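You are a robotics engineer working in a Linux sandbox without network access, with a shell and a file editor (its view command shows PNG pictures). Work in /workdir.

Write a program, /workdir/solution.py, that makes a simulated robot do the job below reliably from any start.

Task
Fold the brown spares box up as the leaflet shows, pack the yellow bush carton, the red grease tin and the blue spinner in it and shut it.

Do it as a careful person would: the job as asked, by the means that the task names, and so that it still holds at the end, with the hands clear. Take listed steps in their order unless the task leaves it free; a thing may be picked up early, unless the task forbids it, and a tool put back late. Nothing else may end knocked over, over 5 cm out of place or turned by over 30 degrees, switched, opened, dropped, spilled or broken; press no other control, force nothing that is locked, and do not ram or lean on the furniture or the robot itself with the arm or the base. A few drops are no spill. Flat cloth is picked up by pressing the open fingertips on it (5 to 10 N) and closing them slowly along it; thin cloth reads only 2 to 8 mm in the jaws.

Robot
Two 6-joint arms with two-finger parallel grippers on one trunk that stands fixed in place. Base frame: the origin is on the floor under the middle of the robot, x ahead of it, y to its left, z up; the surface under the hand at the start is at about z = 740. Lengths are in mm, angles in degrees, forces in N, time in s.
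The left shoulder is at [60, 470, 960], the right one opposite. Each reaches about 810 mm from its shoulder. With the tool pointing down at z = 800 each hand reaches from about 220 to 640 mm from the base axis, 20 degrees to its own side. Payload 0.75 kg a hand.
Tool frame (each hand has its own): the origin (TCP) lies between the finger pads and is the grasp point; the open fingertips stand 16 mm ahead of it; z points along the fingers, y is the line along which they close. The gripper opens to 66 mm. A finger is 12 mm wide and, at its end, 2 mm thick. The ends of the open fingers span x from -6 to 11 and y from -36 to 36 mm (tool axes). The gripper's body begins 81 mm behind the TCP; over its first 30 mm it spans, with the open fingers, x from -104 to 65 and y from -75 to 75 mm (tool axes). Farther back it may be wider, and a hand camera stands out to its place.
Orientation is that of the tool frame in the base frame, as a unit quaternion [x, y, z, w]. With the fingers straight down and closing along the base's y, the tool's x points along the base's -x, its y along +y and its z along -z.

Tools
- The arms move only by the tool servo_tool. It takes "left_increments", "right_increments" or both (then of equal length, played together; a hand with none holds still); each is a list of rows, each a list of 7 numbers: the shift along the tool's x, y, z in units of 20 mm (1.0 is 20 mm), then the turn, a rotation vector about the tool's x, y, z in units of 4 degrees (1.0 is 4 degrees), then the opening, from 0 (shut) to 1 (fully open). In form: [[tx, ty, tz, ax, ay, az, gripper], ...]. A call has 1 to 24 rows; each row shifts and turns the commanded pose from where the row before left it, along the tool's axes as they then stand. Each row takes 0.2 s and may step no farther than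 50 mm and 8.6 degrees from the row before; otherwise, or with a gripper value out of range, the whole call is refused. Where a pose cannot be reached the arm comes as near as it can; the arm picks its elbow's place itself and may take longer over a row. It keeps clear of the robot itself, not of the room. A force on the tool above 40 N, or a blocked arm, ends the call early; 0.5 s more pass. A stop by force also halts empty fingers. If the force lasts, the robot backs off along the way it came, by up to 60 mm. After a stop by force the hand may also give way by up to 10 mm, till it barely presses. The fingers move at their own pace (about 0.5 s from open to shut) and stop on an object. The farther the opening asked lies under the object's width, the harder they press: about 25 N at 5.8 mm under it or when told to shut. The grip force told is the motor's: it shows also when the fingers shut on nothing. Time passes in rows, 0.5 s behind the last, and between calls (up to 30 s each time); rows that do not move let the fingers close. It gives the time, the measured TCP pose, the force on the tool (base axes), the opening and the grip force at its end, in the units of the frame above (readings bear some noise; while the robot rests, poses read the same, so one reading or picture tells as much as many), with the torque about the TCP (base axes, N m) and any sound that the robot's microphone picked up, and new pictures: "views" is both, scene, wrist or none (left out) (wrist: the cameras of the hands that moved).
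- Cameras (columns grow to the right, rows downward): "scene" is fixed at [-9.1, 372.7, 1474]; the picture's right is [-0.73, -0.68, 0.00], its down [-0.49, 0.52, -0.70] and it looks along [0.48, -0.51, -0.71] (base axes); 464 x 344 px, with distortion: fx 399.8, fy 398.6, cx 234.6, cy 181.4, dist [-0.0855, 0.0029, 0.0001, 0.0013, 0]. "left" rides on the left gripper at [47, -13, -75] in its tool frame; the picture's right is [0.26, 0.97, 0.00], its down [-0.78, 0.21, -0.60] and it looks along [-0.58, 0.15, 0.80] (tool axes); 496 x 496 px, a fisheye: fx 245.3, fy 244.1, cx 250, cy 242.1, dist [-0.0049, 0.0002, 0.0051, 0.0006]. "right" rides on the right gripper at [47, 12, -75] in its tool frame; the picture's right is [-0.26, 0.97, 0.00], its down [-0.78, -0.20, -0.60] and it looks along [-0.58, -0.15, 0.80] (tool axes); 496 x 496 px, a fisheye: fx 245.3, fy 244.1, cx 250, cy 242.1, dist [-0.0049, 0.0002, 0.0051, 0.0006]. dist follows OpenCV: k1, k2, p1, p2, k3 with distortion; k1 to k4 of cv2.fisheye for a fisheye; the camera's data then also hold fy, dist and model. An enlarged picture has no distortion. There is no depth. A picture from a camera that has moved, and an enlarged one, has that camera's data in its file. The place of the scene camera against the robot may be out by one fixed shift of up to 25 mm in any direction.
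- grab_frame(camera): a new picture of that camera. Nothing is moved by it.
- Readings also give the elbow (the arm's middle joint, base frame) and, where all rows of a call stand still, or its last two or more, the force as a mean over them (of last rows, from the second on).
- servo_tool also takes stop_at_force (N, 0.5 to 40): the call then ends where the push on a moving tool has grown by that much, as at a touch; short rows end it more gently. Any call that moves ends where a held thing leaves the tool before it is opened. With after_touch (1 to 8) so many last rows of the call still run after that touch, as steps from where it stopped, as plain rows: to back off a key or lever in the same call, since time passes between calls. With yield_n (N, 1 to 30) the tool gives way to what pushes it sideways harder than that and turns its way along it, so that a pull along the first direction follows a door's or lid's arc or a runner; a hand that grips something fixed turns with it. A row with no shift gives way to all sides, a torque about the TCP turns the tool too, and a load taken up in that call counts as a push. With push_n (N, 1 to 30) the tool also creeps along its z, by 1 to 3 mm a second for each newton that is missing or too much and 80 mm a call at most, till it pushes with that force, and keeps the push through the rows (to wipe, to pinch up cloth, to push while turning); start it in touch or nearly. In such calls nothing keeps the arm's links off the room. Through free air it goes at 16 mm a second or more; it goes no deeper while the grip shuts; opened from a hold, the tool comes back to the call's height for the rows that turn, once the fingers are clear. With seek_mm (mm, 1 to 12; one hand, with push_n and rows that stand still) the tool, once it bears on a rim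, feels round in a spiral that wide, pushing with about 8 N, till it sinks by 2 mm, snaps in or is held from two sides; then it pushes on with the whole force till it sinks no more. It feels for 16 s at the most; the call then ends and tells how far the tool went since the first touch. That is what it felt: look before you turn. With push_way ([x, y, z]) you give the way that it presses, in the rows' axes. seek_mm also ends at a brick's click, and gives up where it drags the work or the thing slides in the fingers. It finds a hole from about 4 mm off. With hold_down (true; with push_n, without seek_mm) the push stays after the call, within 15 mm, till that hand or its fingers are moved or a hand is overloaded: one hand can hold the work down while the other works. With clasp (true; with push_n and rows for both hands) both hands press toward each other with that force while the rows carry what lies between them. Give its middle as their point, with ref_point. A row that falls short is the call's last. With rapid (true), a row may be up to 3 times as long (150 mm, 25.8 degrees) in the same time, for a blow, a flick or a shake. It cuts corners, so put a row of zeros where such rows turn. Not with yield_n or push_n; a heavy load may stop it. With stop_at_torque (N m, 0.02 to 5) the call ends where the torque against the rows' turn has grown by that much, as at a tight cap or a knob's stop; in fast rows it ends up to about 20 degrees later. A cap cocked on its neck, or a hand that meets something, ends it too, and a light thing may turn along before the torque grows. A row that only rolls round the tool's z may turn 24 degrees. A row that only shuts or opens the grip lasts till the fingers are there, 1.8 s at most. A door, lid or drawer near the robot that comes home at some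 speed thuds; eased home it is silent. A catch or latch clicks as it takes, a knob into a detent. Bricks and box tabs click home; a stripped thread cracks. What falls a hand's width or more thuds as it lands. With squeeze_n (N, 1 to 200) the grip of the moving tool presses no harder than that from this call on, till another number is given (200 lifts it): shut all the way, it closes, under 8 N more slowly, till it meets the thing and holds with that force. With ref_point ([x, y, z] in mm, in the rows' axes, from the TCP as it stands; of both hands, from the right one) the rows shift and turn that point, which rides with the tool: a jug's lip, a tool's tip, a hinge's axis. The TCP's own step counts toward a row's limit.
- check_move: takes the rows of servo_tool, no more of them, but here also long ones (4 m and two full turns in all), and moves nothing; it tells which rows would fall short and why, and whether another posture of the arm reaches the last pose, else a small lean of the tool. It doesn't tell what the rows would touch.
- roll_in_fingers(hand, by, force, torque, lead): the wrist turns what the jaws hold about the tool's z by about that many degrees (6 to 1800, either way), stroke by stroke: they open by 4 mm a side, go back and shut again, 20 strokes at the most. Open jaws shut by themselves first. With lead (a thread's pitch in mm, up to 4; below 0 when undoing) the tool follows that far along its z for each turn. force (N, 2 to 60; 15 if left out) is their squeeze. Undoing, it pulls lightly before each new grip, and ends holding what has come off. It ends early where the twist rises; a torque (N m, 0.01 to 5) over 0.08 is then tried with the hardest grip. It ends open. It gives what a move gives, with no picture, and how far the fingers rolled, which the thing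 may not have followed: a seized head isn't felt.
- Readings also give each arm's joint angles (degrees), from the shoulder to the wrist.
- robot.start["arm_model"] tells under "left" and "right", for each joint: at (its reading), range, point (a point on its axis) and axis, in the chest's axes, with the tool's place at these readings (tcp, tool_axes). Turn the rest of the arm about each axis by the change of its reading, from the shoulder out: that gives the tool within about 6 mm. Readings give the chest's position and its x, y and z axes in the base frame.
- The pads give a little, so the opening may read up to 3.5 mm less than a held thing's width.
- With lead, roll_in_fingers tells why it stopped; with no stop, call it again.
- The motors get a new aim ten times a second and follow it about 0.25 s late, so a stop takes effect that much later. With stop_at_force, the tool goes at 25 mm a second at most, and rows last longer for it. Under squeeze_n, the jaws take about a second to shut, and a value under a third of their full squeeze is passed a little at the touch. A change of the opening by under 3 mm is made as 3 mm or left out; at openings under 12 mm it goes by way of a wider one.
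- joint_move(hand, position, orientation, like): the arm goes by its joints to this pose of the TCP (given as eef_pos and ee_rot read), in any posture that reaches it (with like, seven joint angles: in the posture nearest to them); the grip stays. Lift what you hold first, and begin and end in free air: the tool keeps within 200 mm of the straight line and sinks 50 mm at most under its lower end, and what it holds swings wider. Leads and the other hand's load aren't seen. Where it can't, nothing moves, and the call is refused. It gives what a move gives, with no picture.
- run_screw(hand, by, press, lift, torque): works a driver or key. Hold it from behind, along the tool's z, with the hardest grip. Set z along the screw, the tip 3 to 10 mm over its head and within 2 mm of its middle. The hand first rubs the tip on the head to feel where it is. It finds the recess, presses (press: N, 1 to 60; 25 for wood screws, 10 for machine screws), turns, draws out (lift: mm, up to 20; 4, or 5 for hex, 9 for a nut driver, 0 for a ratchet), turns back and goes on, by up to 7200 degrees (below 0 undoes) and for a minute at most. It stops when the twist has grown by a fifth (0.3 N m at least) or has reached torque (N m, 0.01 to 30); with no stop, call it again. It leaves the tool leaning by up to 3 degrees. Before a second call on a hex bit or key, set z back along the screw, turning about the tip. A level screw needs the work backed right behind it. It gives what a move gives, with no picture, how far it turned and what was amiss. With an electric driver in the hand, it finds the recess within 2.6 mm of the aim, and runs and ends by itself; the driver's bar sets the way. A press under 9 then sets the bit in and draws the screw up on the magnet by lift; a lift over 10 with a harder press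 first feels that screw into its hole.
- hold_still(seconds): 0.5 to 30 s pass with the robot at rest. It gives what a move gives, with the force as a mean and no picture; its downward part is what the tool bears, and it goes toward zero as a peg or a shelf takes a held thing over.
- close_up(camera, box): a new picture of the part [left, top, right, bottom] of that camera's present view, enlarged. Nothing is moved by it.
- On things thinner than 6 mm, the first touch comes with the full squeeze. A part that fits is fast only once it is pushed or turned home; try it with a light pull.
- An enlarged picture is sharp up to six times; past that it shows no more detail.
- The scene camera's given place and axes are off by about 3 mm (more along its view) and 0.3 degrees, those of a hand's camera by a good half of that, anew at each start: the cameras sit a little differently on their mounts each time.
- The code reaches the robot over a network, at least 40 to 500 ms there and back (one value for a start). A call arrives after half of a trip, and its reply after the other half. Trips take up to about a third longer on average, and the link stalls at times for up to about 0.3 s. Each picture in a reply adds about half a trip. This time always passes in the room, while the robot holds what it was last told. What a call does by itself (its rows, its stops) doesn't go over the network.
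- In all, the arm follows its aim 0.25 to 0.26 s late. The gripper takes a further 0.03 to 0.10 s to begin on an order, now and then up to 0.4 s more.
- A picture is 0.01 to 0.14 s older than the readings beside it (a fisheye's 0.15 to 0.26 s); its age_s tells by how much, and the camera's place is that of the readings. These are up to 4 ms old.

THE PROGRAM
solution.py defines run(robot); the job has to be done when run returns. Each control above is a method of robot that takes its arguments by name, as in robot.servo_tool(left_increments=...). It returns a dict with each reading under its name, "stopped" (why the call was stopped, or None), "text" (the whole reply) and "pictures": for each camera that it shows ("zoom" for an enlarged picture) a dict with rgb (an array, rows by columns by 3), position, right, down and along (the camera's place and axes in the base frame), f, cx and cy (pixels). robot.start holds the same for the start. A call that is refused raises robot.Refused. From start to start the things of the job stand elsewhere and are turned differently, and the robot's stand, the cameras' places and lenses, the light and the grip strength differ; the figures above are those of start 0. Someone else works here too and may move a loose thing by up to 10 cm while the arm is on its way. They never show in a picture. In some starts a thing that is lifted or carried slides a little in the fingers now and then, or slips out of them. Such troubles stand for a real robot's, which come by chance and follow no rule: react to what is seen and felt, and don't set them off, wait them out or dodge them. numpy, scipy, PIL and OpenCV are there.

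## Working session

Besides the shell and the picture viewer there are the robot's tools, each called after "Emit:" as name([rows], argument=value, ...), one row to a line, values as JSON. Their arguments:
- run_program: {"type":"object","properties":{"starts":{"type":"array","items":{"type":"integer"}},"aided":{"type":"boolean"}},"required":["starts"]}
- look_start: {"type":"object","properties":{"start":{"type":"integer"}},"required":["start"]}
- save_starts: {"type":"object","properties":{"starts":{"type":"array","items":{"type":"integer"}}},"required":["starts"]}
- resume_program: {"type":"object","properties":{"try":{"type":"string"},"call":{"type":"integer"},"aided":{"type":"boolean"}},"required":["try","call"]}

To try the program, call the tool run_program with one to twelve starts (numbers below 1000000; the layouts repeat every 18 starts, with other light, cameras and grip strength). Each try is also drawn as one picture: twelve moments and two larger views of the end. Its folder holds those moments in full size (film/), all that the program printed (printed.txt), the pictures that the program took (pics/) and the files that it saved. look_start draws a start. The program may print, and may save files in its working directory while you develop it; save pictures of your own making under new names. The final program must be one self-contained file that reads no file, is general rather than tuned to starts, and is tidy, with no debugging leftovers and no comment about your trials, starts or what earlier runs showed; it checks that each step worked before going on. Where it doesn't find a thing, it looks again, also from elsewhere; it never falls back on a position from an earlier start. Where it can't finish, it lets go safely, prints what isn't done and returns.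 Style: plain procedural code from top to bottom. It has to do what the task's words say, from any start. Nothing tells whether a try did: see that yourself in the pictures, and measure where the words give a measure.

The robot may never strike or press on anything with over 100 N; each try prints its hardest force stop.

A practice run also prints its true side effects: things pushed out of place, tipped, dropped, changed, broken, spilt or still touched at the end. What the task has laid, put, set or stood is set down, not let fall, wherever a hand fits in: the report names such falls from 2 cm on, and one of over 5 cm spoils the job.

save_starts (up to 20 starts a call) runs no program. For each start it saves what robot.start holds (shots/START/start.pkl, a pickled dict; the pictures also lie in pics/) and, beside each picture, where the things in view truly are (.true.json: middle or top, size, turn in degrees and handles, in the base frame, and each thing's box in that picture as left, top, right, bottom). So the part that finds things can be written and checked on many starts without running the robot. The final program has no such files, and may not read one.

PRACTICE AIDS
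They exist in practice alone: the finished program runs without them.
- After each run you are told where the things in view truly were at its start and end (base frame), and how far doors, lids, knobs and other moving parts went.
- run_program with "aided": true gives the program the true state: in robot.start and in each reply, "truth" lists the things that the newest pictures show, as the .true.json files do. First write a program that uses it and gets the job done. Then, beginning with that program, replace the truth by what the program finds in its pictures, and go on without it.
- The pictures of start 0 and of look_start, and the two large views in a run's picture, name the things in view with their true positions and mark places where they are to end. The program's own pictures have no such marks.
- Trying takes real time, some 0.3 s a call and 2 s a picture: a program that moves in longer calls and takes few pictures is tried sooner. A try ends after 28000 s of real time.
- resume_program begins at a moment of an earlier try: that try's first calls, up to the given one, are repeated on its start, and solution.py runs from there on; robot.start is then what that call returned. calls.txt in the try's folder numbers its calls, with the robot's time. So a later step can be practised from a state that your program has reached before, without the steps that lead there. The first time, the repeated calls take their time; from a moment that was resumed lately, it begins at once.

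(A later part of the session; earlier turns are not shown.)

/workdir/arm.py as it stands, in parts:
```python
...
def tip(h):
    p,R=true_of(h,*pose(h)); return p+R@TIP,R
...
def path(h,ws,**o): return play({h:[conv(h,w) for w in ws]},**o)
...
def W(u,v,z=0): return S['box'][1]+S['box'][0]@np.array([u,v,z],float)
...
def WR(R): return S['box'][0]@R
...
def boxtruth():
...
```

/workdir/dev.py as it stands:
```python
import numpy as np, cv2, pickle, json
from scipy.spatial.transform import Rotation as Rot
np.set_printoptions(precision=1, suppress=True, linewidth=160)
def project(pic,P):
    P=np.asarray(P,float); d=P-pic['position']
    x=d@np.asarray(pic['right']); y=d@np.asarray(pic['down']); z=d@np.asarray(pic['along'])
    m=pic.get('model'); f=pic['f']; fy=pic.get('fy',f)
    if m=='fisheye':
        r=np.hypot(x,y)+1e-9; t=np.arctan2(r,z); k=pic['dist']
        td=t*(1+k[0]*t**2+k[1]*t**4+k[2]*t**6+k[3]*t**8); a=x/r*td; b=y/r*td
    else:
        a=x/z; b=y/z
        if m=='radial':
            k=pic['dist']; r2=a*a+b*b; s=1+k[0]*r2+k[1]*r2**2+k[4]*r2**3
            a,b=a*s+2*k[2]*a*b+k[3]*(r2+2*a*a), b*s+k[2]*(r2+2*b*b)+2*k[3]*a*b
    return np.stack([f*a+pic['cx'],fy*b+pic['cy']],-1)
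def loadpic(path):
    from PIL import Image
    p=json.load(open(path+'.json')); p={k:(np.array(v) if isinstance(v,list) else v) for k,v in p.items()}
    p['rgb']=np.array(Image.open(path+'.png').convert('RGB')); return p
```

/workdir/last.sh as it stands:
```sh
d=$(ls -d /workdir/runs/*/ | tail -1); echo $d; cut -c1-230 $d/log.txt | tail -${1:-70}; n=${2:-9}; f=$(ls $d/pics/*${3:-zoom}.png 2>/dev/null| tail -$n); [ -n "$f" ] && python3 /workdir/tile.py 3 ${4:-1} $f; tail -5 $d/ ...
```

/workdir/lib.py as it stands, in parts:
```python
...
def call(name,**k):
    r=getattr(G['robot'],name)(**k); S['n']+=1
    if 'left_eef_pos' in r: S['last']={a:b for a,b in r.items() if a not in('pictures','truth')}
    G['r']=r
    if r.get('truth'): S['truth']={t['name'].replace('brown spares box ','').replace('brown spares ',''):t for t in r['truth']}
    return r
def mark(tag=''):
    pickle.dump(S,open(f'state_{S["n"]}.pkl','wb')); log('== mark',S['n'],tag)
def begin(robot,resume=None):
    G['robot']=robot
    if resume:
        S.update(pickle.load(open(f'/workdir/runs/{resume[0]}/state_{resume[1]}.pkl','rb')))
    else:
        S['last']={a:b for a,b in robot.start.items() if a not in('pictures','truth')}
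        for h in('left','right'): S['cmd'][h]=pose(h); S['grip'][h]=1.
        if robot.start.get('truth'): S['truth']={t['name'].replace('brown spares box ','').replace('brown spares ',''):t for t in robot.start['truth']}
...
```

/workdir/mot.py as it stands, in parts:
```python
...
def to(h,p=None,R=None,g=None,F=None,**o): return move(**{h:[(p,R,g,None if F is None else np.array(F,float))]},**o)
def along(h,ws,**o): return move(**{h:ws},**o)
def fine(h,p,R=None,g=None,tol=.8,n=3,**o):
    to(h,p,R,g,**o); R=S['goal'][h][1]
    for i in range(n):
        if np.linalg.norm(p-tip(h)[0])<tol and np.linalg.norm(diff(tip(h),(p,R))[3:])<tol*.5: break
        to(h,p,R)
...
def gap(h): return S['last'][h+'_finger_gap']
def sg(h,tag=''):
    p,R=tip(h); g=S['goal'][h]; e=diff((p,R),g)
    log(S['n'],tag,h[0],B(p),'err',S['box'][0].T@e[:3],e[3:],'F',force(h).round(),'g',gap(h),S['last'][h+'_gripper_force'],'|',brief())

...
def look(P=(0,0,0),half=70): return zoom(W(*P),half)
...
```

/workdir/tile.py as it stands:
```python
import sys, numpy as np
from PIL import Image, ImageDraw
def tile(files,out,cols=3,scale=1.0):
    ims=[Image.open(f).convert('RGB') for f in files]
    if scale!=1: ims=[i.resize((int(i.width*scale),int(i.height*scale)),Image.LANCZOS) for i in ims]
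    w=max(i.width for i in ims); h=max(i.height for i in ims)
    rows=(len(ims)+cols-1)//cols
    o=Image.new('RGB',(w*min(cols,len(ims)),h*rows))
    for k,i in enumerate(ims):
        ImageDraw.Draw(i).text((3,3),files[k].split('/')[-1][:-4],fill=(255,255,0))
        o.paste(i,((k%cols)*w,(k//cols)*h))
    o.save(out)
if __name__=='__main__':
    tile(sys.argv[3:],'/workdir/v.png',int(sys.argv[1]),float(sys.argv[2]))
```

```bash
cd /workdir; cat > fold.py <<'E'
from mot import *
sin=lambda a:np.sin(np.radians(a)); cos=lambda a:np.cos(np.radians(a))
def across(out,spin,pitch):
    """hand down, fingers closing along out; pitch leans it about that line"""
    return WR(rot(out,pitch)@rot(Z,spin)@DOWN)
def crack(h,root,out,r,d,spin,pitch=0,lean=45,sq=16,Fz=22,name='',dwell=0):
    R0=across(out,spin,pitch); root=W(*root,0); out=WR(np.array(out,float)); ax=np.cross(out,Z); dz=abs(R0[2,0])*5
    inner=root-out*d+Z*(1.5+dz)
    def at(l,g,p): return p+rot(ax,l)@out*g/2,rot(ax,l)@R0
    g=min(r+d+4.5,66); c,R=at(-2.1,g,inner)
    to(h,c+Z*60,R,g); fine(h,c+Z*4,R,n=4); to(h,c,R,F=-Fz*Z,step=1.5); sg(h,'down')
    g1=r+d-.5; p=tip(h)[0]; to(h,p-out*(g-g1)/2,R,0,squeeze_n=sq,rest=3); sg(h,'pinch')
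    g1=gap(h); inner=tip(h)[0]-rot(ax,-2)@out*g1/2; d=g1-r+.5
    for L in(np.arange(2,25,4),np.linspace(28,lean,4)):
        along(h,[(*at(l,d*cos(l)+np.sqrt(r*r-(d*sin(l+2))**2)-.5,inner),0) for l in L],rest=0); sg(h,'lean')
    if dwell: call('hold_still',seconds=dwell)
    p,R=tip(h); y=rot(ax,lean)@out; g=min(gap(h)+8,66)
    to(h,p+y*4+Z*2,R,g,F=0*Z); along(h,[(p+y*4-R[:,2]*25+Z*10,R),(p+Z*70,rot(ax,lean/2)@R0)]); sg(h,'off')
def hook(h,root,out,r,a0,a1,spin,pitch=0,dwell=20,lean=-8,g=36):
    R0=across(out,spin,pitch); root=W(*root,0); out=WR(np.array(out,float)); ax=np.cross(out,Z); R=rot(ax,lean)@R0; y=rot(ax,lean)@out
    deep=min(12,r*sin(a0)-3); up=rot(ax,lean-5)@Z
    def at(a):
        e=rot(ax,a)@out; n=rot(ax,a)@Z
        pad=root+e*r-n*1.5-up*deep if a<90+lean-5 else root+e*(r-deep)-n*(1.5+abs(R[2,0])*5*max(0,-cos(a)))
        return pad-y*g/2,R,g
    c=at(a0)[0]; to(h,c+out*6+Z*50,R,g); fine(h,c+out*5,R,tol=1.2); sg(h,'beside')
    for A in(np.linspace(a0,70,8),np.linspace(76,115,6),np.linspace(120,a1,6)):
        along(h,[(*at(a),rot(ax,a)@Z*3.5+rot(ax,a)@out*(-2 if a<60 else 0)) for a in A]); sg(h,'fold')
    to(h,*at(a1)); sg(h,'fold')
    call('hold_still',seconds=dwell); sg(h,'held')
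    along(h,[(*at(a),0*Z) for a in np.linspace(a1,70,8)]+[(at(70)[0]+Z*45,)]); sg(h,'off')
E
cat > solution.py <<'E'
import sys; sys.path.insert(0,'/workdir')
from fold import *
def run(robot):
    begin(robot,('015_start11',25)); h='right'
    crack(h,(-81.5,-20),-X,50.8,8,90); boxtruth(); mark()
    crack(h,(81.5,-40),X,50.8,8,90,pitch=15); boxtruth(); mark()
    crack(h,(77.5,-235),X,42.5,15,90); boxtruth(); mark()
    crack(h,(-77.5,-235),-X,42.5,15,90); boxtruth(); mark()
    crack(h,(0,-301),-Y,42,15,0); boxtruth(); mark()
    look((0,-100,0),120)
E
```

```text
(no output)
```

Emit:
resume_program(try="015_start11", call=25, aided=true)

```text
start 11: the program ran to its end; ended at 158 s after 57 calls; force stops 0; side effects: spares box on the floor; picture: runs/022_start11/film.png
truly, at the start (base frame, mm): brown spares box middle [402.0, -103.0, 749.0], turned -180.0 degrees; yellow bush carton middle [435.0, 186.0, 758.0], turned -17.0 degrees; brown spares box inside top [402.0, -105.0, 751.0], turned -180.0 degrees; red grease tin middle [329.0, 254.0, 755.0], turned -84.0 degrees; blue spinner middle [360.0, 171.0, 758.0], turned -111.0 degrees; brown spares box right side middle [295.0, -103.0, 749.0], turned to -0.0 degrees (shut 90.0, open 0.0); black work board middle [402.0, -150.0, 744.0], turned -90.0 degrees; brown spares box right front ear middle [295.0, 9.0, 749.0], turned to -0.0 degrees (shut 90.0, open 0.0); brown spares box front wall middle [402.0, 9.0, 749.0], turned to -0.0 degrees (shut 90.0, open 0.0); brown spares box right back ear middle [295.0, -215.0, 749.0], turned to 0.0 degrees (shut 90.0, open 0.0); brown spares box back wall middle [402.0, -216.0, 749.0], turned to -0.0 degrees (shut 90.0, open 0.0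); brown spares box wall top middle [402.0, 38.0, 749.0], turned to 0.0 degrees (shut 90.0, open 0.0); brown spares box left side middle [509.0, -103.0, 749.0], turned to -0.0 degrees (shut 90.0, open 0.0); brown spares box inner wall middle [402.0, 66.0, 749.0], turned to 0.0 degrees (shut 90.0, open 0.0); brown spares box left front ear middle [509.0, 9.0, 749.0], turned to -0.0 degrees (shut 90.0, open 0.0); purple plug middle [493.0, 341.0, 746.0], turned 90.0 degrees
truly, at the end (base frame, mm): brown spares box middle [535.0, -739.0, 7.0], turned -89.0 degrees; yellow bush carton middle [435.0, 186.0, 758.0], turned -17.0 degrees; blue spinner middle [360.0, 171.0, 758.0], turned -111.0 degrees; black work board middle [402.0, -150.0, 744.0], turned -90.0 degrees; purple plug middle [493.0, 341.0, 746.0], turned 90.0 degrees; red plug middle [493.0, 383.0, 746.0], turned 90.0 degrees; white plug middle [493.0, 425.0, 746.0], turned 90.0 degrees
truly, parts that move: brown spares box right side turns from 90 (shut) to 0 (open) degrees: -0 at the start, -0 to 45.5 on the way, 20.5 at the end; brown spares box right front ear turns from 90 (shut) to 0 (open) degrees: -0 at the start, -0 to 1 on the way, 0.9 at the end; brown spares box front wall turns from 90 (shut) to 0 (open) degrees: -0 at the start, -1.3 to 0.1 on the way, -1.3 at the end; brown spares box right back ear turns from 90 (shut) to 0 (open) degrees: 0 at the start, 0 to 0.3 on the way, 0.3 at the end; brown spares box back wall turns from 90 (shut) to 0 (open) degrees: -0 at the start, -2.8 to 0.5 on the way, -0.9 at the end; brown spares box wall top turns from 90 (shut) to 0 (open) degrees: 0 at the start, 0 to 0 on the way, -0 at the end; brown spares box left side turns from 90 (shut) to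 0 (open) degrees: -0 at the start, -0.5 to 1.5 on the way, -0.5 at the end; brown spares box inner wall turns from 90 (shut) to 0 (open) degrees: 0 at the start, 0 to 0 on the way, -0 at the end
```

```bash
cd /workdir; ./last.sh 70 3 | cut -c1-170
```

```text
/workdir/runs/022_start11/
32 down r [-105.5  -21.     0.4] err [-0.4 -1.   0. ] [-0.3 -0.3 -0.2] F [-1. -3. 18.] g 62.8 0.0 | box[-0.  0.  0.] y0 t0 
33 pinch r [-104.   -21.     0.5] err [-1.  -0.   0.1] [-0.   0.  -0.3] F [-6. -8. 20.] g 59.1 15.5 | box[-0.  0.  0.] y0 t0 
34 lean r [-104.   -20.6   11.6] err [-2.4  0.3 -0.9] [-0.7 -1.4  1.1] F [-11.  -7.  20.] g 53.1 11.6 | box[-0.  0.  0.] y0 t0 sN=26
35 lean r [-100.6  -20.7   19.2] err [-6.3  0.3 -2.2] [-1.4 -2.5  3.3] F [-15. -10.  27.] g 48.2 15.3 | box[-0.  0.  0.] y0 t0 sN=46
37 off r [-100.   -21.    92.8] err [ 0.6 -0.3  3.6] [ 0.3 -0.2 -0.1] F [11. 10. -4.] g 56.2 0.0 | box[-0.  0.  0.] y0 t0 sN=19
== mark 37 
42 down r [104.4 -42.6   1.5] err [-0.7 -2.6 -0.2] [-0.9 -0.3  0.3] F [ 9.  7. 18.] g 62.1 0.0 | box[-0.  0.  0.] y0 t0 sN=19
43 pinch r [102.  -48.4   3.2] err [ 0.1 -5.8  1.7] [-1.1 -1.   1.5] F [12.  9.  4.] g 39.7 6.7 | box[-8. -3.  0.] y0 t0 sF=2 sN=19
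44 lean r [ 88.8 -52.7   3. ] err [-12.1  -4.3  -8.5] [-1.7  2.3  0.5] F [9. 7. 0.] g 0.0 12.8 | box[-11.  -4.   0.] y-1 t0 sN=19
45 lean r [ 86.6 -55.2   3.3] err [-10.5  -6.8 -15.5] [-0.1  4.  -1. ] F [ 1. -0. 11.] g 0.0 13.1 | box[-11.  -4.   0.] y-1 t0 sN=19
47 off r [ 85.8 -56.3  74.3] err [-0.8 -1.1  1. ] [-0.1  0.1 -0.1] F [-9. -5.  2.] g 8.0 0.1 | box[-12.  -4.   0.] y-1 t0 sN=19
== mark 47 
54 down r [  90.4 -236.    -0.5] err [-3.1 -1.  -0.8] [-0.2  0.5  0.2] F [-2. -0. 22.] g 61.7 0.2 | box[-0.  0.  0.] y-1 t0 sN=19
55 pinch r [  87.5 -237.     0.7] err [-0.5 -1.   1.1] [ 0.1 -0.5 -0.2] F [12.  3.  2.] g 41.7 6.4 | box[-3.  2.  0.] y-3 t0 wF=2 sN=19
56 lean r [  73.9 -239.8    1.6] err [-12.   -2.8  -7.6] [-0.6  2.5 -1.1] F [ 6.  3. -0.] g 0.0 19.9 | box[-5.  2.  0.] y-4 t0 sN=19
57 lean r [  69.4 -240.     2.1] err [-11.9  -3.  -14.1] [ 0.7  4.  -1. ] F [4. 1. 9.] g 0.0 19.9 | box[-5.  2.  0.] y-4 t0 sN=19
59 off r [  68.1 -240.8   69.4] err [-1.3 -0.8 -2.7] [-0.2  0.7 -0.1] F [-4. -3. -4.] g 8.0 0.2 | box[-5.  2.  1.] y-5 t0 sN=19
== mark 59 
66 down r [ -94.7 -235.3    0.3] err [-1.2 -0.3 -0. ] [0.  0.3 0. ] F [ 0.  1. 12.] g 61.3 0.1 | box[ 0. -0.  0.] y-5 t0 sN=19
67 pinch r [ -93.5 -235.8    0.3] err [-1.3 -0.4  0. ] [-0.1  0.2 -0. ] F [-5. -2. 14.] g 53.2 15.4 | box[ 0. -0.  0.] y-5 t0 sN=19
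68 lean r [ -96.8 -235.6    9.7] err [-5.8  0.2 -1.3] [-0.5  0.3  1. ] F [-8. -0. 14.] g 40.1 12.0 | box[ 0. -0.  0.] y-4 t0 wN=25 sN=19
69 lean r [ -91.1 -235.8   16. ] err [-6.8 -0.  -2.6] [-0.7 -0.7  1.7] F [-19.  -2.  27.] g 40.0 14.6 | box[ 0. -0.  0.] y-4 t0 wN=47 sN=19
71 off r [ -91.  -236.5   86.9] err [ 0.  -0.8  0.9] [-0.1 -0.1 -0.1] F [10.  4. -4.] g 48.0 0.5 | box[ 13.  -4. 101.] y-6 t30 bk=-3 lid=-5 wN=19 sN=19
== mark 71 
75 down r [   0.1 -316.2    2.1] err [0.1 0.5 1.8] [-0.  -0.2 -0.3] F [-6. -1. 27.] g 60.0 0.1 | box[ 238. -435.   11.] y-98 t8 bk=-1 fw=-1 wN=8 sN=20
76 pinch r [   0.5 -330.2    1.3] err [  0.4 -16.5  -0.9] [-0.5  1.1 -1.3] F [ -8. -10.  27.] g 31.1 6.4 | box[ 238. -434.   10.] y-98 t7 bk=-1 fw=-1 wN=7 sN=20
77 lean r [  -4.9 -327.3    1.9] err [-5.5  2.1 -5.8] [ 1.2  0.3 -1.2] F [-6. -3.  4.] g 0.0 11.5 | box[ 237. -435.   12.] y-98 t8 bk=-1 fw=-1 wN=8 sN=20
78 lean r [  -7.7 -321.2    2.2] err [ -8.3   5.3 -11.4] [ 3.5  0.2 -1.8] F [-6. -4.  5.] g 0.0 11.6 | box[ 236. -435.   13.] y-98 t9 bk=-1 fw=-1 wN=9 sN=20
   >> 80 heard: thud, thud
80 off r [  -6.9 -322.    73.3] err [ 0.8 -0.8  1.1] [ 0.2 -0.2  0. ] F [ 8.  4. -4.] g 8.0 0.1 | box[ 217. -606. -742.] y91 t177 
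== mark 80 
```

```bash
cd /workdir && ls && cat lib.py && cat arm.py
```

```text
__pycache__
arm.py
cal.py
dev.py
fitb.py
fitk.py
fitk2.py
fold.py
kin.py
last.sh
lib.py
m0.png
m1.png
model.py
mont.py
mot.py
pics
rect.png
rect.py
reg.py
runs
shots
solution.py
start0
t1.py
tile.py
v.png
import numpy as np, cv2, pickle, json, os
from scipy.spatial.transform import Rotation as Rot
from dev import project
np.set_printoptions(precision=1, suppress=True, linewidth=200)
S={'cmd':{}, 'grip':{}, 'last':None, 'n':0}
G={}
def log(*a):
    with open('log.txt','a') as f: print(*a,file=f)
def unit(v): v=np.asarray(v,float); return v/np.linalg.norm(v)
def rot(axis,deg): return Rot.from_rotvec(unit(axis)*np.radians(deg)).as_matrix()
X,Y,Z=np.eye(3)
DOWN=np.diag([-1.,1,-1])
def tool(z,y):
    z=unit(z); y=unit(y-z*np.dot(y,z)); return np.column_stack([np.cross(y,z),y,z])
def pose(h,r=None):
    r=r or S['last']; return np.array(r[h+'_eef_pos'],float),Rot.from_quat(r[h+'_ee_rot']).as_matrix()
def force(h): return np.array(S['last'].get(h+'_mean force',S['last'][h+'_ft_force']))
def call(name,**k):
    r=getattr(G['robot'],name)(**k); S['n']+=1
    if 'left_eef_pos' in r: S['last']={a:b for a,b in r.items() if a not in('pictures','truth')}
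    G['r']=r
    if r.get('truth'): S['truth']={t['name'].replace('brown spares box ','').replace('brown spares ',''):t for t in r['truth']}
    return r
def mark(tag=''):
    pickle.dump(S,open(f'state_{S["n"]}.pkl','wb')); log('== mark',S['n'],tag)
def begin(robot,resume=None):
    G['robot']=robot
    if resume:
        S.update(pickle.load(open(f'/workdir/runs/{resume[0]}/state_{resume[1]}.pkl','rb')))
    else:
        S['last']={a:b for a,b in robot.start.items() if a not in('pictures','truth')}
        for h in('left','right'): S['cmd'][h]=pose(h); S['grip'][h]=1.
        if robot.start.get('truth'): S['truth']={t['name'].replace('brown spares box ','').replace('brown spares ',''):t for t in robot.start['truth']}
def interp(a,b,t):
    return a[0]+(b[0]-a[0])*t, a[1]@Rot.from_rotvec(Rot.from_matrix(a[1].T@b[1]).as_rotvec()*t).as_matrix()
def play(paths,step=40,turn=8,**opt):
    """paths: {hand:[(p,R,grip),...]} of equal length, in commanded coordinates"""
    hands=list(paths); cur={h:(*S['cmd'][h],S['grip'][h]) for h in hands}; rows={h:[] for h in hands}; ps={h:[] for h in hands}
    for k in range(len(paths[hands[0]])):
        n=1
        for h in hands:
            a,b=cur[h],paths[h][k]
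            n=max(n,int(np.ceil(np.linalg.norm(b[0]-a[0])/step-1e-6)),int(np.ceil(np.degrees(Rot.from_matrix(a[1].T@b[1]).magnitude())/turn-1e-6)))
        for h in hands:
            a,b=cur[h],paths[h][k]; prev=a; g=a[2] if len(b)<3 or b[2] is None else b[2]
            for i in range(1,n+1):
                p,R=interp(a,b,i/n)
                rows[h].append([float(x) for x in np.r_[prev[1].T@(p-prev[0])/20,np.degrees(Rot.from_matrix(prev[1].T@R).as_rotvec())/4,a[2]+(g-a[2])*i/n]])
                prev=(p,R); ps[h].append((p,R))
            cur[h]=(b[0],b[1],g)
    N=len(rows[hands[0]]); views=opt.pop('views',None)
    for i in range(0,N,24):
        o=dict(opt)
        if views and i+24>=N: o['views']=views
        r=call('servo_tool',**{h+'_increments':rows[h][i:i+24] for h in hands},**o)
        for h in hands:
            j=min(i+24,N)-1; S['cmd'][h]=ps[h][j]; S['grip'][h]=rows[h][j][6]
        with open('trace.pkl','ab') as f: pickle.dump((S['n'],{h:ps[h][i:i+24] for h in hands},dict(S['cmd']),S['last']),f)
        t=r['text'].split('\n'); ex=[l for l in t if not l.startswith(('left_','right_','time','chest','left joints','right joints','stops so far'))]
        if ex: log('   >>',S['n'],' | '.join(ex)[:400])
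        if G.get('strict',1) and (r['stopped'] and 'stop_at_force' not in o or 'out of reach' in r['text']): raise RuntimeError('fault')
        if r['stopped']:
            for h in hands: S['cmd'][h]=pose(h)
            return r
    return r
def go(h,p,R=None,g=None,**opt):
    return play({h:[(np.array(p,float),S['cmd'][h][1] if R is None else R,g)]},**opt)
def show(h,tag=''):
    p,R=pose(h); c=S['cmd'][h]
    log(S['n'],tag,h,'p',p,'cmd-p',c[0]-p,'drot',np.degrees(Rot.from_matrix(c[1]@R.T).as_rotvec()),'F',force(h),'gap',S['last'][h+'_finger_gap'],S['last'][h+'_gripper_force'])
def grab(c):
    r=call('grab_frame',camera=c); return r['pictures'][c]
def zoom(P,half=60,cam='scene'):
    if 'scene' not in S: S['scene']={k:v for k,v in grab('scene').items() if k!='rgb'}
    p=project(S['scene'],P); p=np.clip(p,[half,half*.75],[464-half,344-half*.75])
    return call('close_up',camera='scene',box=[int(p[0]-half),int(p[1]-half*.75),int(p[0]+half),int(p[1]+half*.75)])['pictures']['zoom']
def angles():
    T=S.get('truth',{}); b=T.get('box')
    return (f"box {b['centre']} yaw {b['yaw']} tilt {b['tilt']} " if b else '')+' '.join(f"{k.replace('right','N').replace('left','F').replace(' ','_')}={t['now']:.0f}" for k,t in T.items() if 'now' in t)

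def wz(h,box=(130,110,370,290)): return call('close_up',camera=h,box=list(box))['pictures']['zoom']
from lib import *
import cal, model
SHOULDER={'left':np.array([60,470,960.]),'right':np.array([60,-470,960.])}
TIP=np.array([3.5,0,16.])
def chain(h,p,R):
    """joint points and axes for a TCP pose, wrist pitched down"""
    s=SHOULDER[h]; z=R[:,2]; w=p-200*z; d=w-s; rad=unit([d[0],d[1],0]); side=np.cross(Z,rad)
    L=min(np.linalg.norm(d),605.); a=np.arccos((306**2+L*L-300**2)/(2*306*L)); e=s+306*(rot(side,-np.degrees(a))@unit(d))
    f=unit(w-e); b=unit(np.cross(f,z))
    return np.array([s,s,e,w,w,w]),np.array([Z,side,side,f,b,z])
def basis(h,p,R):
    pts,axs=chain(h,p,R)
    return np.vstack([np.cross(axs,p-pts).T*np.pi/180,axs.T])
def true_of(h,p,R):
    c=S.get('cal',{}).get(h)
    if c is None: return p,R
    x=basis(h,p,R)@c[:6]; return p+x[:3]+c[12:15]+R@S.get('mountk',0*c[6:9]).__mul__(c[6:9]),Rot.from_rotvec(np.radians(x[3:])).as_matrix()@R
def read_of(h,p,R):
    a,B=p,R
    for i in range(4):
        q,Q=true_of(h,a,B); a=a+p-q; B=R@Q.T@B
    return a,B
def tip(h):
    p,R=true_of(h,*pose(h)); return p+R@TIP,R
def cmdtip(h):
    p,R=true_of(h,*S['cmd'][h]); return p+R@TIP,R
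def conv(h,w):
    p,R=read_of(h,np.asarray(w[0],float)-w[1]@TIP,w[1]); return (p,R,w[2] if len(w)>2 else None)
def path(h,ws,**o): return play({h:[conv(h,w) for w in ws]},**o)
def both(wl,wr,**o): return play({'left':[conv('left',w) for w in wl],'right':[conv('right',w) for w in wr]},**o)
def mv(h,p,R=None,g=None,**o): return path(h,[(p,cmdtip(h)[1] if R is None else R,g)],**o)
def rel(h,d,g=None,**o): c=cmdtip(h); return mv(h,c[0]+d,c[1],g,**o)
def settle(h,p,R=None,g=None,tol=1.,n=5,**o):
    R=cmdtip(h)[1] if R is None else R
    mv(h,p,R,g,**o)
    for i in range(n):
        e=p-tip(h)[0]
        if np.linalg.norm(e)<tol: break
        rel(h,e*.9)
def joints(h,p,R):
    pts,axs=chain(h,p,R); s,e,w=pts[0],pts[2],pts[3]; side,f,b,z=axs[2:]
    sg=lambda a,c,n: np.degrees(np.arctan2(np.cross(a,c)@n,a@c))
    return np.array([np.linalg.norm(w-s),sg(side,b,f),sg(f,z,b),sg(b,R[:,1],z)])
def calibrate():
    Rb,tb=cal.boxpose(S['truth']); S['box']=(Rb,tb); S['cal']={}; got={}
    go('left',[230,330,1000],DOWN)
    for h,sg in(('right',1),('left',-1)):
        A=[];b=[]; d=None
        for off,tilt,ax,spin in [((-30,-20,170),0,X,0),((0,0,120),30,X,90),((0,0,110),50,X,0),((-40,0,130),30,-Y,45),((-30,-50,110),25,Y,45)]:
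            R=rot(ax*([sg,1,1]),tilt)@rot(Z,spin*sg)@DOWN
            if h=='left': R=rot(X,-15)@R
            p=tb+np.array(off)*[1,sg,1]+([0,70,0] if h=='left' else 0)
            play({h:[(p,R,1),(p,R,1),(p,R,1)]}); pic=grab(h); p,R=pose(h)
            M=np.hstack([basis(h,p,R),np.block([[R,0*R],[0*R,R*.15]]),np.eye(6)[:,:3]*.5]); x0=np.zeros(6) if d is None else M@d
            rg=np.random.default_rng(0); x,a,n,m=max((cal.fit(pic,p,Rb,tb,x0=x0+rg.normal(size=6)*[3,3,3,2.5,2.5,3]*(k>0)) for k in range(6)),key=lambda r:r[1]); W=np.array([1,1,1,3,3,3])
            if a<.85*n: log('bad fit',a,n); continue
            A.append(M*W[:,None]); b.append(x*W)
            AA=np.vstack(A); bb=np.concatenate(b); d=np.linalg.solve(AA.T@AA+np.eye(15)*.05,AA.T@bb); e=AA@d-bb
        d[12:]*=.5
        got[h]=d; log(h,d,'rms',np.sqrt((e**2).mean()))
        go(h,[330,-250,980] if sg>0 else [200,300,1000],DOWN)
    S['cal']=got
def W(u,v,z=0): return S['box'][1]+S['box'][0]@np.array([u,v,z],float)
def B(p): return S['box'][0].T@(p-S['box'][1])
def WR(R): return S['box'][0]@R
def st(h,tag=''):
    p,R=tip(h); c=cmdtip(h)[0]
    log(S['n'],tag,h[0],'tip',B(p),'cmd-',S['box'][0].T@(c-p),'F',force(h).round(),'gap',S['last'][h+'_finger_gap'],S['last'][h+'_gripper_force'],'|',brief())
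SHORT={'right side':'sN','left side':'sF','right front ear':'eNF','left front ear':'eFF','right back ear':'eNB','left back ear':'eFB','front wall':'fw','wall top':'top','inner wall':'in','back wall':'bk','lid':'lid','right lid wing':'wN','left lid wing':'wF','lid flap':'tk'}
def brief():
    T=S.get('truth',{}); b=T.get('box'); s=''
    if b: s=f"box{B(np.array(b['centre'])+[0,0,.5]).round()} y{(b['yaw']%360)-180:.0f} t{b['tilt']} "
    return s+' '.join(f"{SHORT.get(k,k)}={t['now']:.0f}" for k,t in sorted(T.items()) if 'now' in t and abs(t['now'])>=1)

def arc(h,piv,ax,degs,g=None,**o):
    c=cmdtip(h); off=c[0]-tip(h)[0]; t=tip(h)[0]
    return path(h,[(piv+rot(ax,a)@(t-piv)+off,rot(ax,a)@c[1],g) for a in degs],**o)
def wait(h,s,tag=''):
    call('hold_still',seconds=s); st(h,f'wait{s}'+tag)
def now(n): return S['truth'][{v:k for k,v in SHORT.items()}[n]]['now']
def boxtruth():
    T=S['truth']; b=T['box']; yaw=None
    try:
        A=[];Bv=[]
        for k,uv in(('right side',(-81.5,0)),('left side',(81.5,0)),('front wall',(0,86.5)),('back wall',(0,-86.5))):
            if k in T: A.append(complex(*uv)); Bv.append(complex(*T[k]['pivot'][:2]))
        A.append(0); Bv.append(complex(*b['centre'][:2])); A=np.array(A); Bv=np.array(Bv)
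        ys=[np.angle(complex(*T[k]['axis'][:2])/z) for k,z in(('right side',1j),('left side',-1j),('front wall',1),('back wall',-1)) if k in T]
        z=np.exp(1j*np.mean(ys+[np.radians(b['yaw']%360-180)])); t=(Bv-z*A).mean()
        S['box']=(rot(Z,np.degrees(np.angle(z))),np.array([t.real,t.imag,749.5]))
    except Exception as e: log('boxtruth',e)
```

```bash
cd /workdir && cat mot.py && cat fold.py && cat solution.py && cat last.sh
```

```text
from arm import *
BAND=np.array([.1,.55,.42,.25,.25,.25])
STIFF=np.array([100,450,330,25,60,20.])
def diff(a,b): return np.r_[a[0]-b[0],np.degrees(Rot.from_matrix(a[1]@b[1].T).as_rotvec())]
def shifted(a,x): return a[0]+x[:3],Rot.from_rotvec(np.radians(x[3:])).as_matrix()@a[1]
def tojoints(h,a,x):
    J=basis(h,*a); Wt=np.array([1,1,1,4,4,4])[:,None]; J=J*Wt
    return np.linalg.solve(J.T@J+np.eye(6)*.05,J.T@(x*Wt[:,0]))
def loadlead(h,a,F):
    pts,axs=chain(h,*a); t=a[0]+a[1]@TIP
    return np.degrees(np.cross(axs,(t-pts)/1000)@F/STIFF)
def friction(h,a):
    pts,axs=chain(h,*a); m=np.array([pts[0]+pts[2],pts[2]+pts[3],pts[3]+a[0]])/2000*[[1],[1],[1]]; w=np.array([1,1,1.2])
    g1=w@(np.cross(m-pts[1]/1000,Z)@axs[1]); g2=w[1:]@(np.cross(m[1:]-pts[2]/1000,Z)@axs[2])
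    return np.array([.1,.9*abs(g1),.95*abs(g2),.22,.24,.2]),np.array([0,1.45*g1,.65*g2,0,0,0])
def move(step=30,turn=6.5,rest=1,**kw):
    """left=/right= lists of (tip, R, gap mm); load {hand: force that the tip is to exert}"""
    paths={h:kw.pop(h) for h in('left','right') if h in kw}; S.setdefault('load',{'left':np.zeros(3),'right':np.zeros(3)})
    cur={h:(*tip(h),S['grip'][h]*66,S['load'][h]) for h in paths}; dense={h:[] for h in paths}
    for k in range(max(len(p) for p in paths.values())):
        goal={}
        for h in paths:
            w=list(paths[h][min(k,len(paths[h])-1)])+[None]*3; goal[h]=tuple(cur[h][i] if w[i] is None else w[i] for i in range(4))
        n=max(1,*[int(np.ceil(max(np.linalg.norm(diff(goal[h],cur[h])[:3])/step,np.linalg.norm(diff(goal[h],cur[h])[3:])/turn)-1e-6)) for h in paths])
        for h in paths:
            dense[h]+=[(*interp(cur[h],goal[h],i/n),cur[h][2]+(goal[h][2]-cur[h][2])*i/n,cur[h][3]+(goal[h][3]-cur[h][3])*i/n) for i in range(1,n+1)]; cur[h]=goal[h]
    out={}; clearance(dense)
    for h in paths:
        prev=pose(h); F0=S['load'][h]; S['load'][h]=cur[h][3]
        BAND,sag=friction(h,prev); lead=np.clip(tojoints(h,prev,diff(S['cmd'][h],prev))-loadlead(h,prev,F0)-sag,-BAND-.7,BAND+.7); out[h]=[]
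        for t,R,g,F in dense[h]:
            a=read_of(h,t-R@TIP,R); dq=tojoints(h,a,diff(a,prev)); prev=a; BAND,sag=friction(h,a)
            lead=np.where(dq>0,np.maximum(lead,np.minimum(lead+8*dq,BAND)),np.minimum(lead,np.maximum(lead+8*dq,-BAND)))
            lead=np.where(abs(dq)>1,np.clip(lead,-BAND,BAND),lead)
            out[h].append((*shifted(a,basis(h,*a)@(lead+sag+loadlead(h,a,F))),g/66))
        out[h]+=[out[h][-1]]*rest
    S.setdefault('goal',{}).update(cur)
    return play(out,step=49,turn=8.5,**kw)
def to(h,p=None,R=None,g=None,F=None,**o): return move(**{h:[(p,R,g,None if F is None else np.array(F,float))]},**o)
def along(h,ws,**o): return move(**{h:ws},**o)
def fine(h,p,R=None,g=None,tol=.8,n=3,**o):
    to(h,p,R,g,**o); R=S['goal'][h][1]
    for i in range(n):
        if np.linalg.norm(p-tip(h)[0])<tol and np.linalg.norm(diff(tip(h),(p,R))[3:])<tol*.5: break
        to(h,p,R)
def grip(h,g,sq=None,rows=1,**o):
    if sq: o['squeeze_n']=sq
    return play({h:[(*S['cmd'][h],g/66)]*rows},**o)
def gap(h): return S['last'][h+'_finger_gap']
def sg(h,tag=''):
    p,R=tip(h); g=S['goal'][h]; e=diff((p,R),g)
    log(S['n'],tag,h[0],B(p),'err',S['box'][0].T@e[:3],e[3:],'F',force(h).round(),'g',gap(h),S['last'][h+'_gripper_force'],'|',brief())

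def home():
    for h,p in(('left',[330,250,1000]),('right',[330,-250,1000])):
        call('joint_move',hand=h,position=p,orientation=[0,1,0,0]); S['cmd'][h]=(np.array(p,float),DOWN)
def look(P=(0,0,0),half=70): return zoom(W(*P),half)
def turn(h,piv,ax,deg,g=None,per=6,**o):
    p,R=tip(h); n=int(np.ceil(abs(deg)/per))
    return along(h,[(piv+rot(ax,a)@(p-piv),rot(ax,a)@R,None) for a in np.linspace(0,deg,n+1)[1:]],**o)

def hold(h,u,v,R,F=18,z=1.5):
    c=W(u,v,z+abs(R[2,0])*5); to(h,c+Z*70,R,0); fine(h,c+Z*6,R,tol=1.5); to(h,c,R,step=3,F=-5*Z); to(h,F=-F*Z,rest=2); sg(h,'hold')
def _grid(x,y,z,s=12): return np.array(np.meshgrid(*[np.linspace(a,b,int((b-a)/s)+2) for a,b in(x,y,z)])).reshape(3,-1).T
BODY=np.vstack([_grid((-30,30),(-75,75),(-125,-81)),_grid((-112,0),(-25,25),(-150,-84)),_grid((30,65),(-35,35),(-130,-70)),_grid((-35,35),(-35,35),(-230,-125))])
def cloud(t,R,g):
    f=[[x*np.interp(b,[0,62,97],[5,31,31])+3.5*(b<10),s*(g/2+y),16-b] for b in range(0,97,6) for x in(-1,0,1) for s in(-1,1) for y in(b*.087,min(2+b*.45,26))]
    return t-R@TIP+np.vstack([f,BODY])@R.T
def clearance(dense):
    from scipy.spatial import cKDTree
    n=len(next(iter(dense.values()))); m=1e9; lo=1e9; plat=1e9
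    for i in range(n):
        c={h:cloud(*(dense[h][i][:3] if h in dense else(*tip(h),gap(h)))) for h in('left','right')}
        m=min(m,cKDTree(c['left']).query(c['right'])[0].min())
        for h in dense:
            b=c[h][-len(BODY):]; lo=min(lo,b[:,2].min()-748); plat=min(plat,np.r_[999,b[b[:,2]<840,0]].min())
    if (m<15 or lo<12 or plat<195) and not G.get('quiet'): log(f'   !! hands {m:.0f} low {lo:.0f} platform-x {plat:.0f}')
from mot import *
sin=lambda a:np.sin(np.radians(a)); cos=lambda a:np.cos(np.radians(a))
def across(out,spin,pitch):
    """hand down, fingers closing along out; pitch leans it about that line"""
    return WR(rot(out,pitch)@rot(Z,spin)@DOWN)
def crack(h,root,out,r,d,spin,pitch=0,lean=45,sq=16,Fz=22,name='',dwell=0):
    R0=across(out,spin,pitch); root=W(*root,0); out=WR(np.array(out,float)); ax=np.cross(out,Z); dz=abs(R0[2,0])*5
    inner=root-out*d+Z*(1.5+dz)
    def at(l,g,p): return p+rot(ax,l)@out*g/2,rot(ax,l)@R0
    g=min(r+d+4.5,66); c,R=at(-2.1,g,inner)
    to(h,c+Z*60,R,g); fine(h,c+Z*4,R,n=4); to(h,c,R,F=-Fz*Z,step=1.5); sg(h,'down')
    g1=r+d-.5; p=tip(h)[0]; to(h,p-out*(g-g1)/2,R,0,squeeze_n=sq,rest=3); sg(h,'pinch')
    g1=gap(h); inner=tip(h)[0]-rot(ax,-2)@out*g1/2; d=g1-r+.5
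    for L in(np.arange(2,25,4),np.linspace(28,lean,4)):
        along(h,[(*at(l,d*cos(l)+np.sqrt(r*r-(d*sin(l+2))**2)-.5,inner),0) for l in L],rest=0); sg(h,'lean')
    if dwell: call('hold_still',seconds=dwell)
    p,R=tip(h); y=rot(ax,lean)@out; g=min(gap(h)+8,66)
    to(h,p+y*4+Z*2,R,g,F=0*Z); along(h,[(p+y*4-R[:,2]*25+Z*10,R),(p+Z*70,rot(ax,lean/2)@R0)]); sg(h,'off')
def hook(h,root,out,r,a0,a1,spin,pitch=0,dwell=20,lean=-8,g=36):
    R0=across(out,spin,pitch); root=W(*root,0); out=WR(np.array(out,float)); ax=np.cross(out,Z); R=rot(ax,lean)@R0; y=rot(ax,lean)@out
    deep=min(12,r*sin(a0)-3); up=rot(ax,lean-5)@Z
    def at(a):
        e=rot(ax,a)@out; n=rot(ax,a)@Z
        pad=root+e*r-n*1.5-up*deep if a<90+lean-5 else root+e*(r-deep)-n*(1.5+abs(R[2,0])*5*max(0,-cos(a)))
        return pad-y*g/2,R,g
    c=at(a0)[0]; to(h,c+out*6+Z*50,R,g); fine(h,c+out*5,R,tol=1.2); sg(h,'beside')
    for A in(np.linspace(a0,70,8),np.linspace(76,115,6),np.linspace(120,a1,6)):
        along(h,[(*at(a),rot(ax,a)@Z*3.5+rot(ax,a)@out*(-2 if a<60 else 0)) for a in A]); sg(h,'fold')
    to(h,*at(a1)); sg(h,'fold')
    call('hold_still',seconds=dwell); sg(h,'held')
    along(h,[(*at(a),0*Z) for a in np.linspace(a1,70,8)]+[(at(70)[0]+Z*45,)]); sg(h,'off')
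import sys; sys.path.insert(0,'/workdir')
from fold import *
def run(robot):
    begin(robot,('015_start11',25)); h='right'
    crack(h,(-81.5,-20),-X,50.8,8,90); boxtruth(); mark()
    crack(h,(81.5,-40),X,50.8,8,90,pitch=15); boxtruth(); mark()
    crack(h,(77.5,-235),X,42.5,15,90); boxtruth(); mark()
    crack(h,(-77.5,-235),-X,42.5,15,90); boxtruth(); mark()
    crack(h,(0,-301),-Y,42,15,0); boxtruth(); mark()
    look((0,-100,0),120)
d=$(ls -d /workdir/runs/*/ | tail -1); echo $d; cut -c1-230 $d/log.txt | tail -${1:-70}; n=${2:-9}; f=$(ls $d/pics/*${3:-zoom}.png 2>/dev/null| tail -$n); [ -n "$f" ] && python3 /workdir/tile.py 3 ${4:-1} $f; tail -5 $d/printed.txt | cut -c1-300
```

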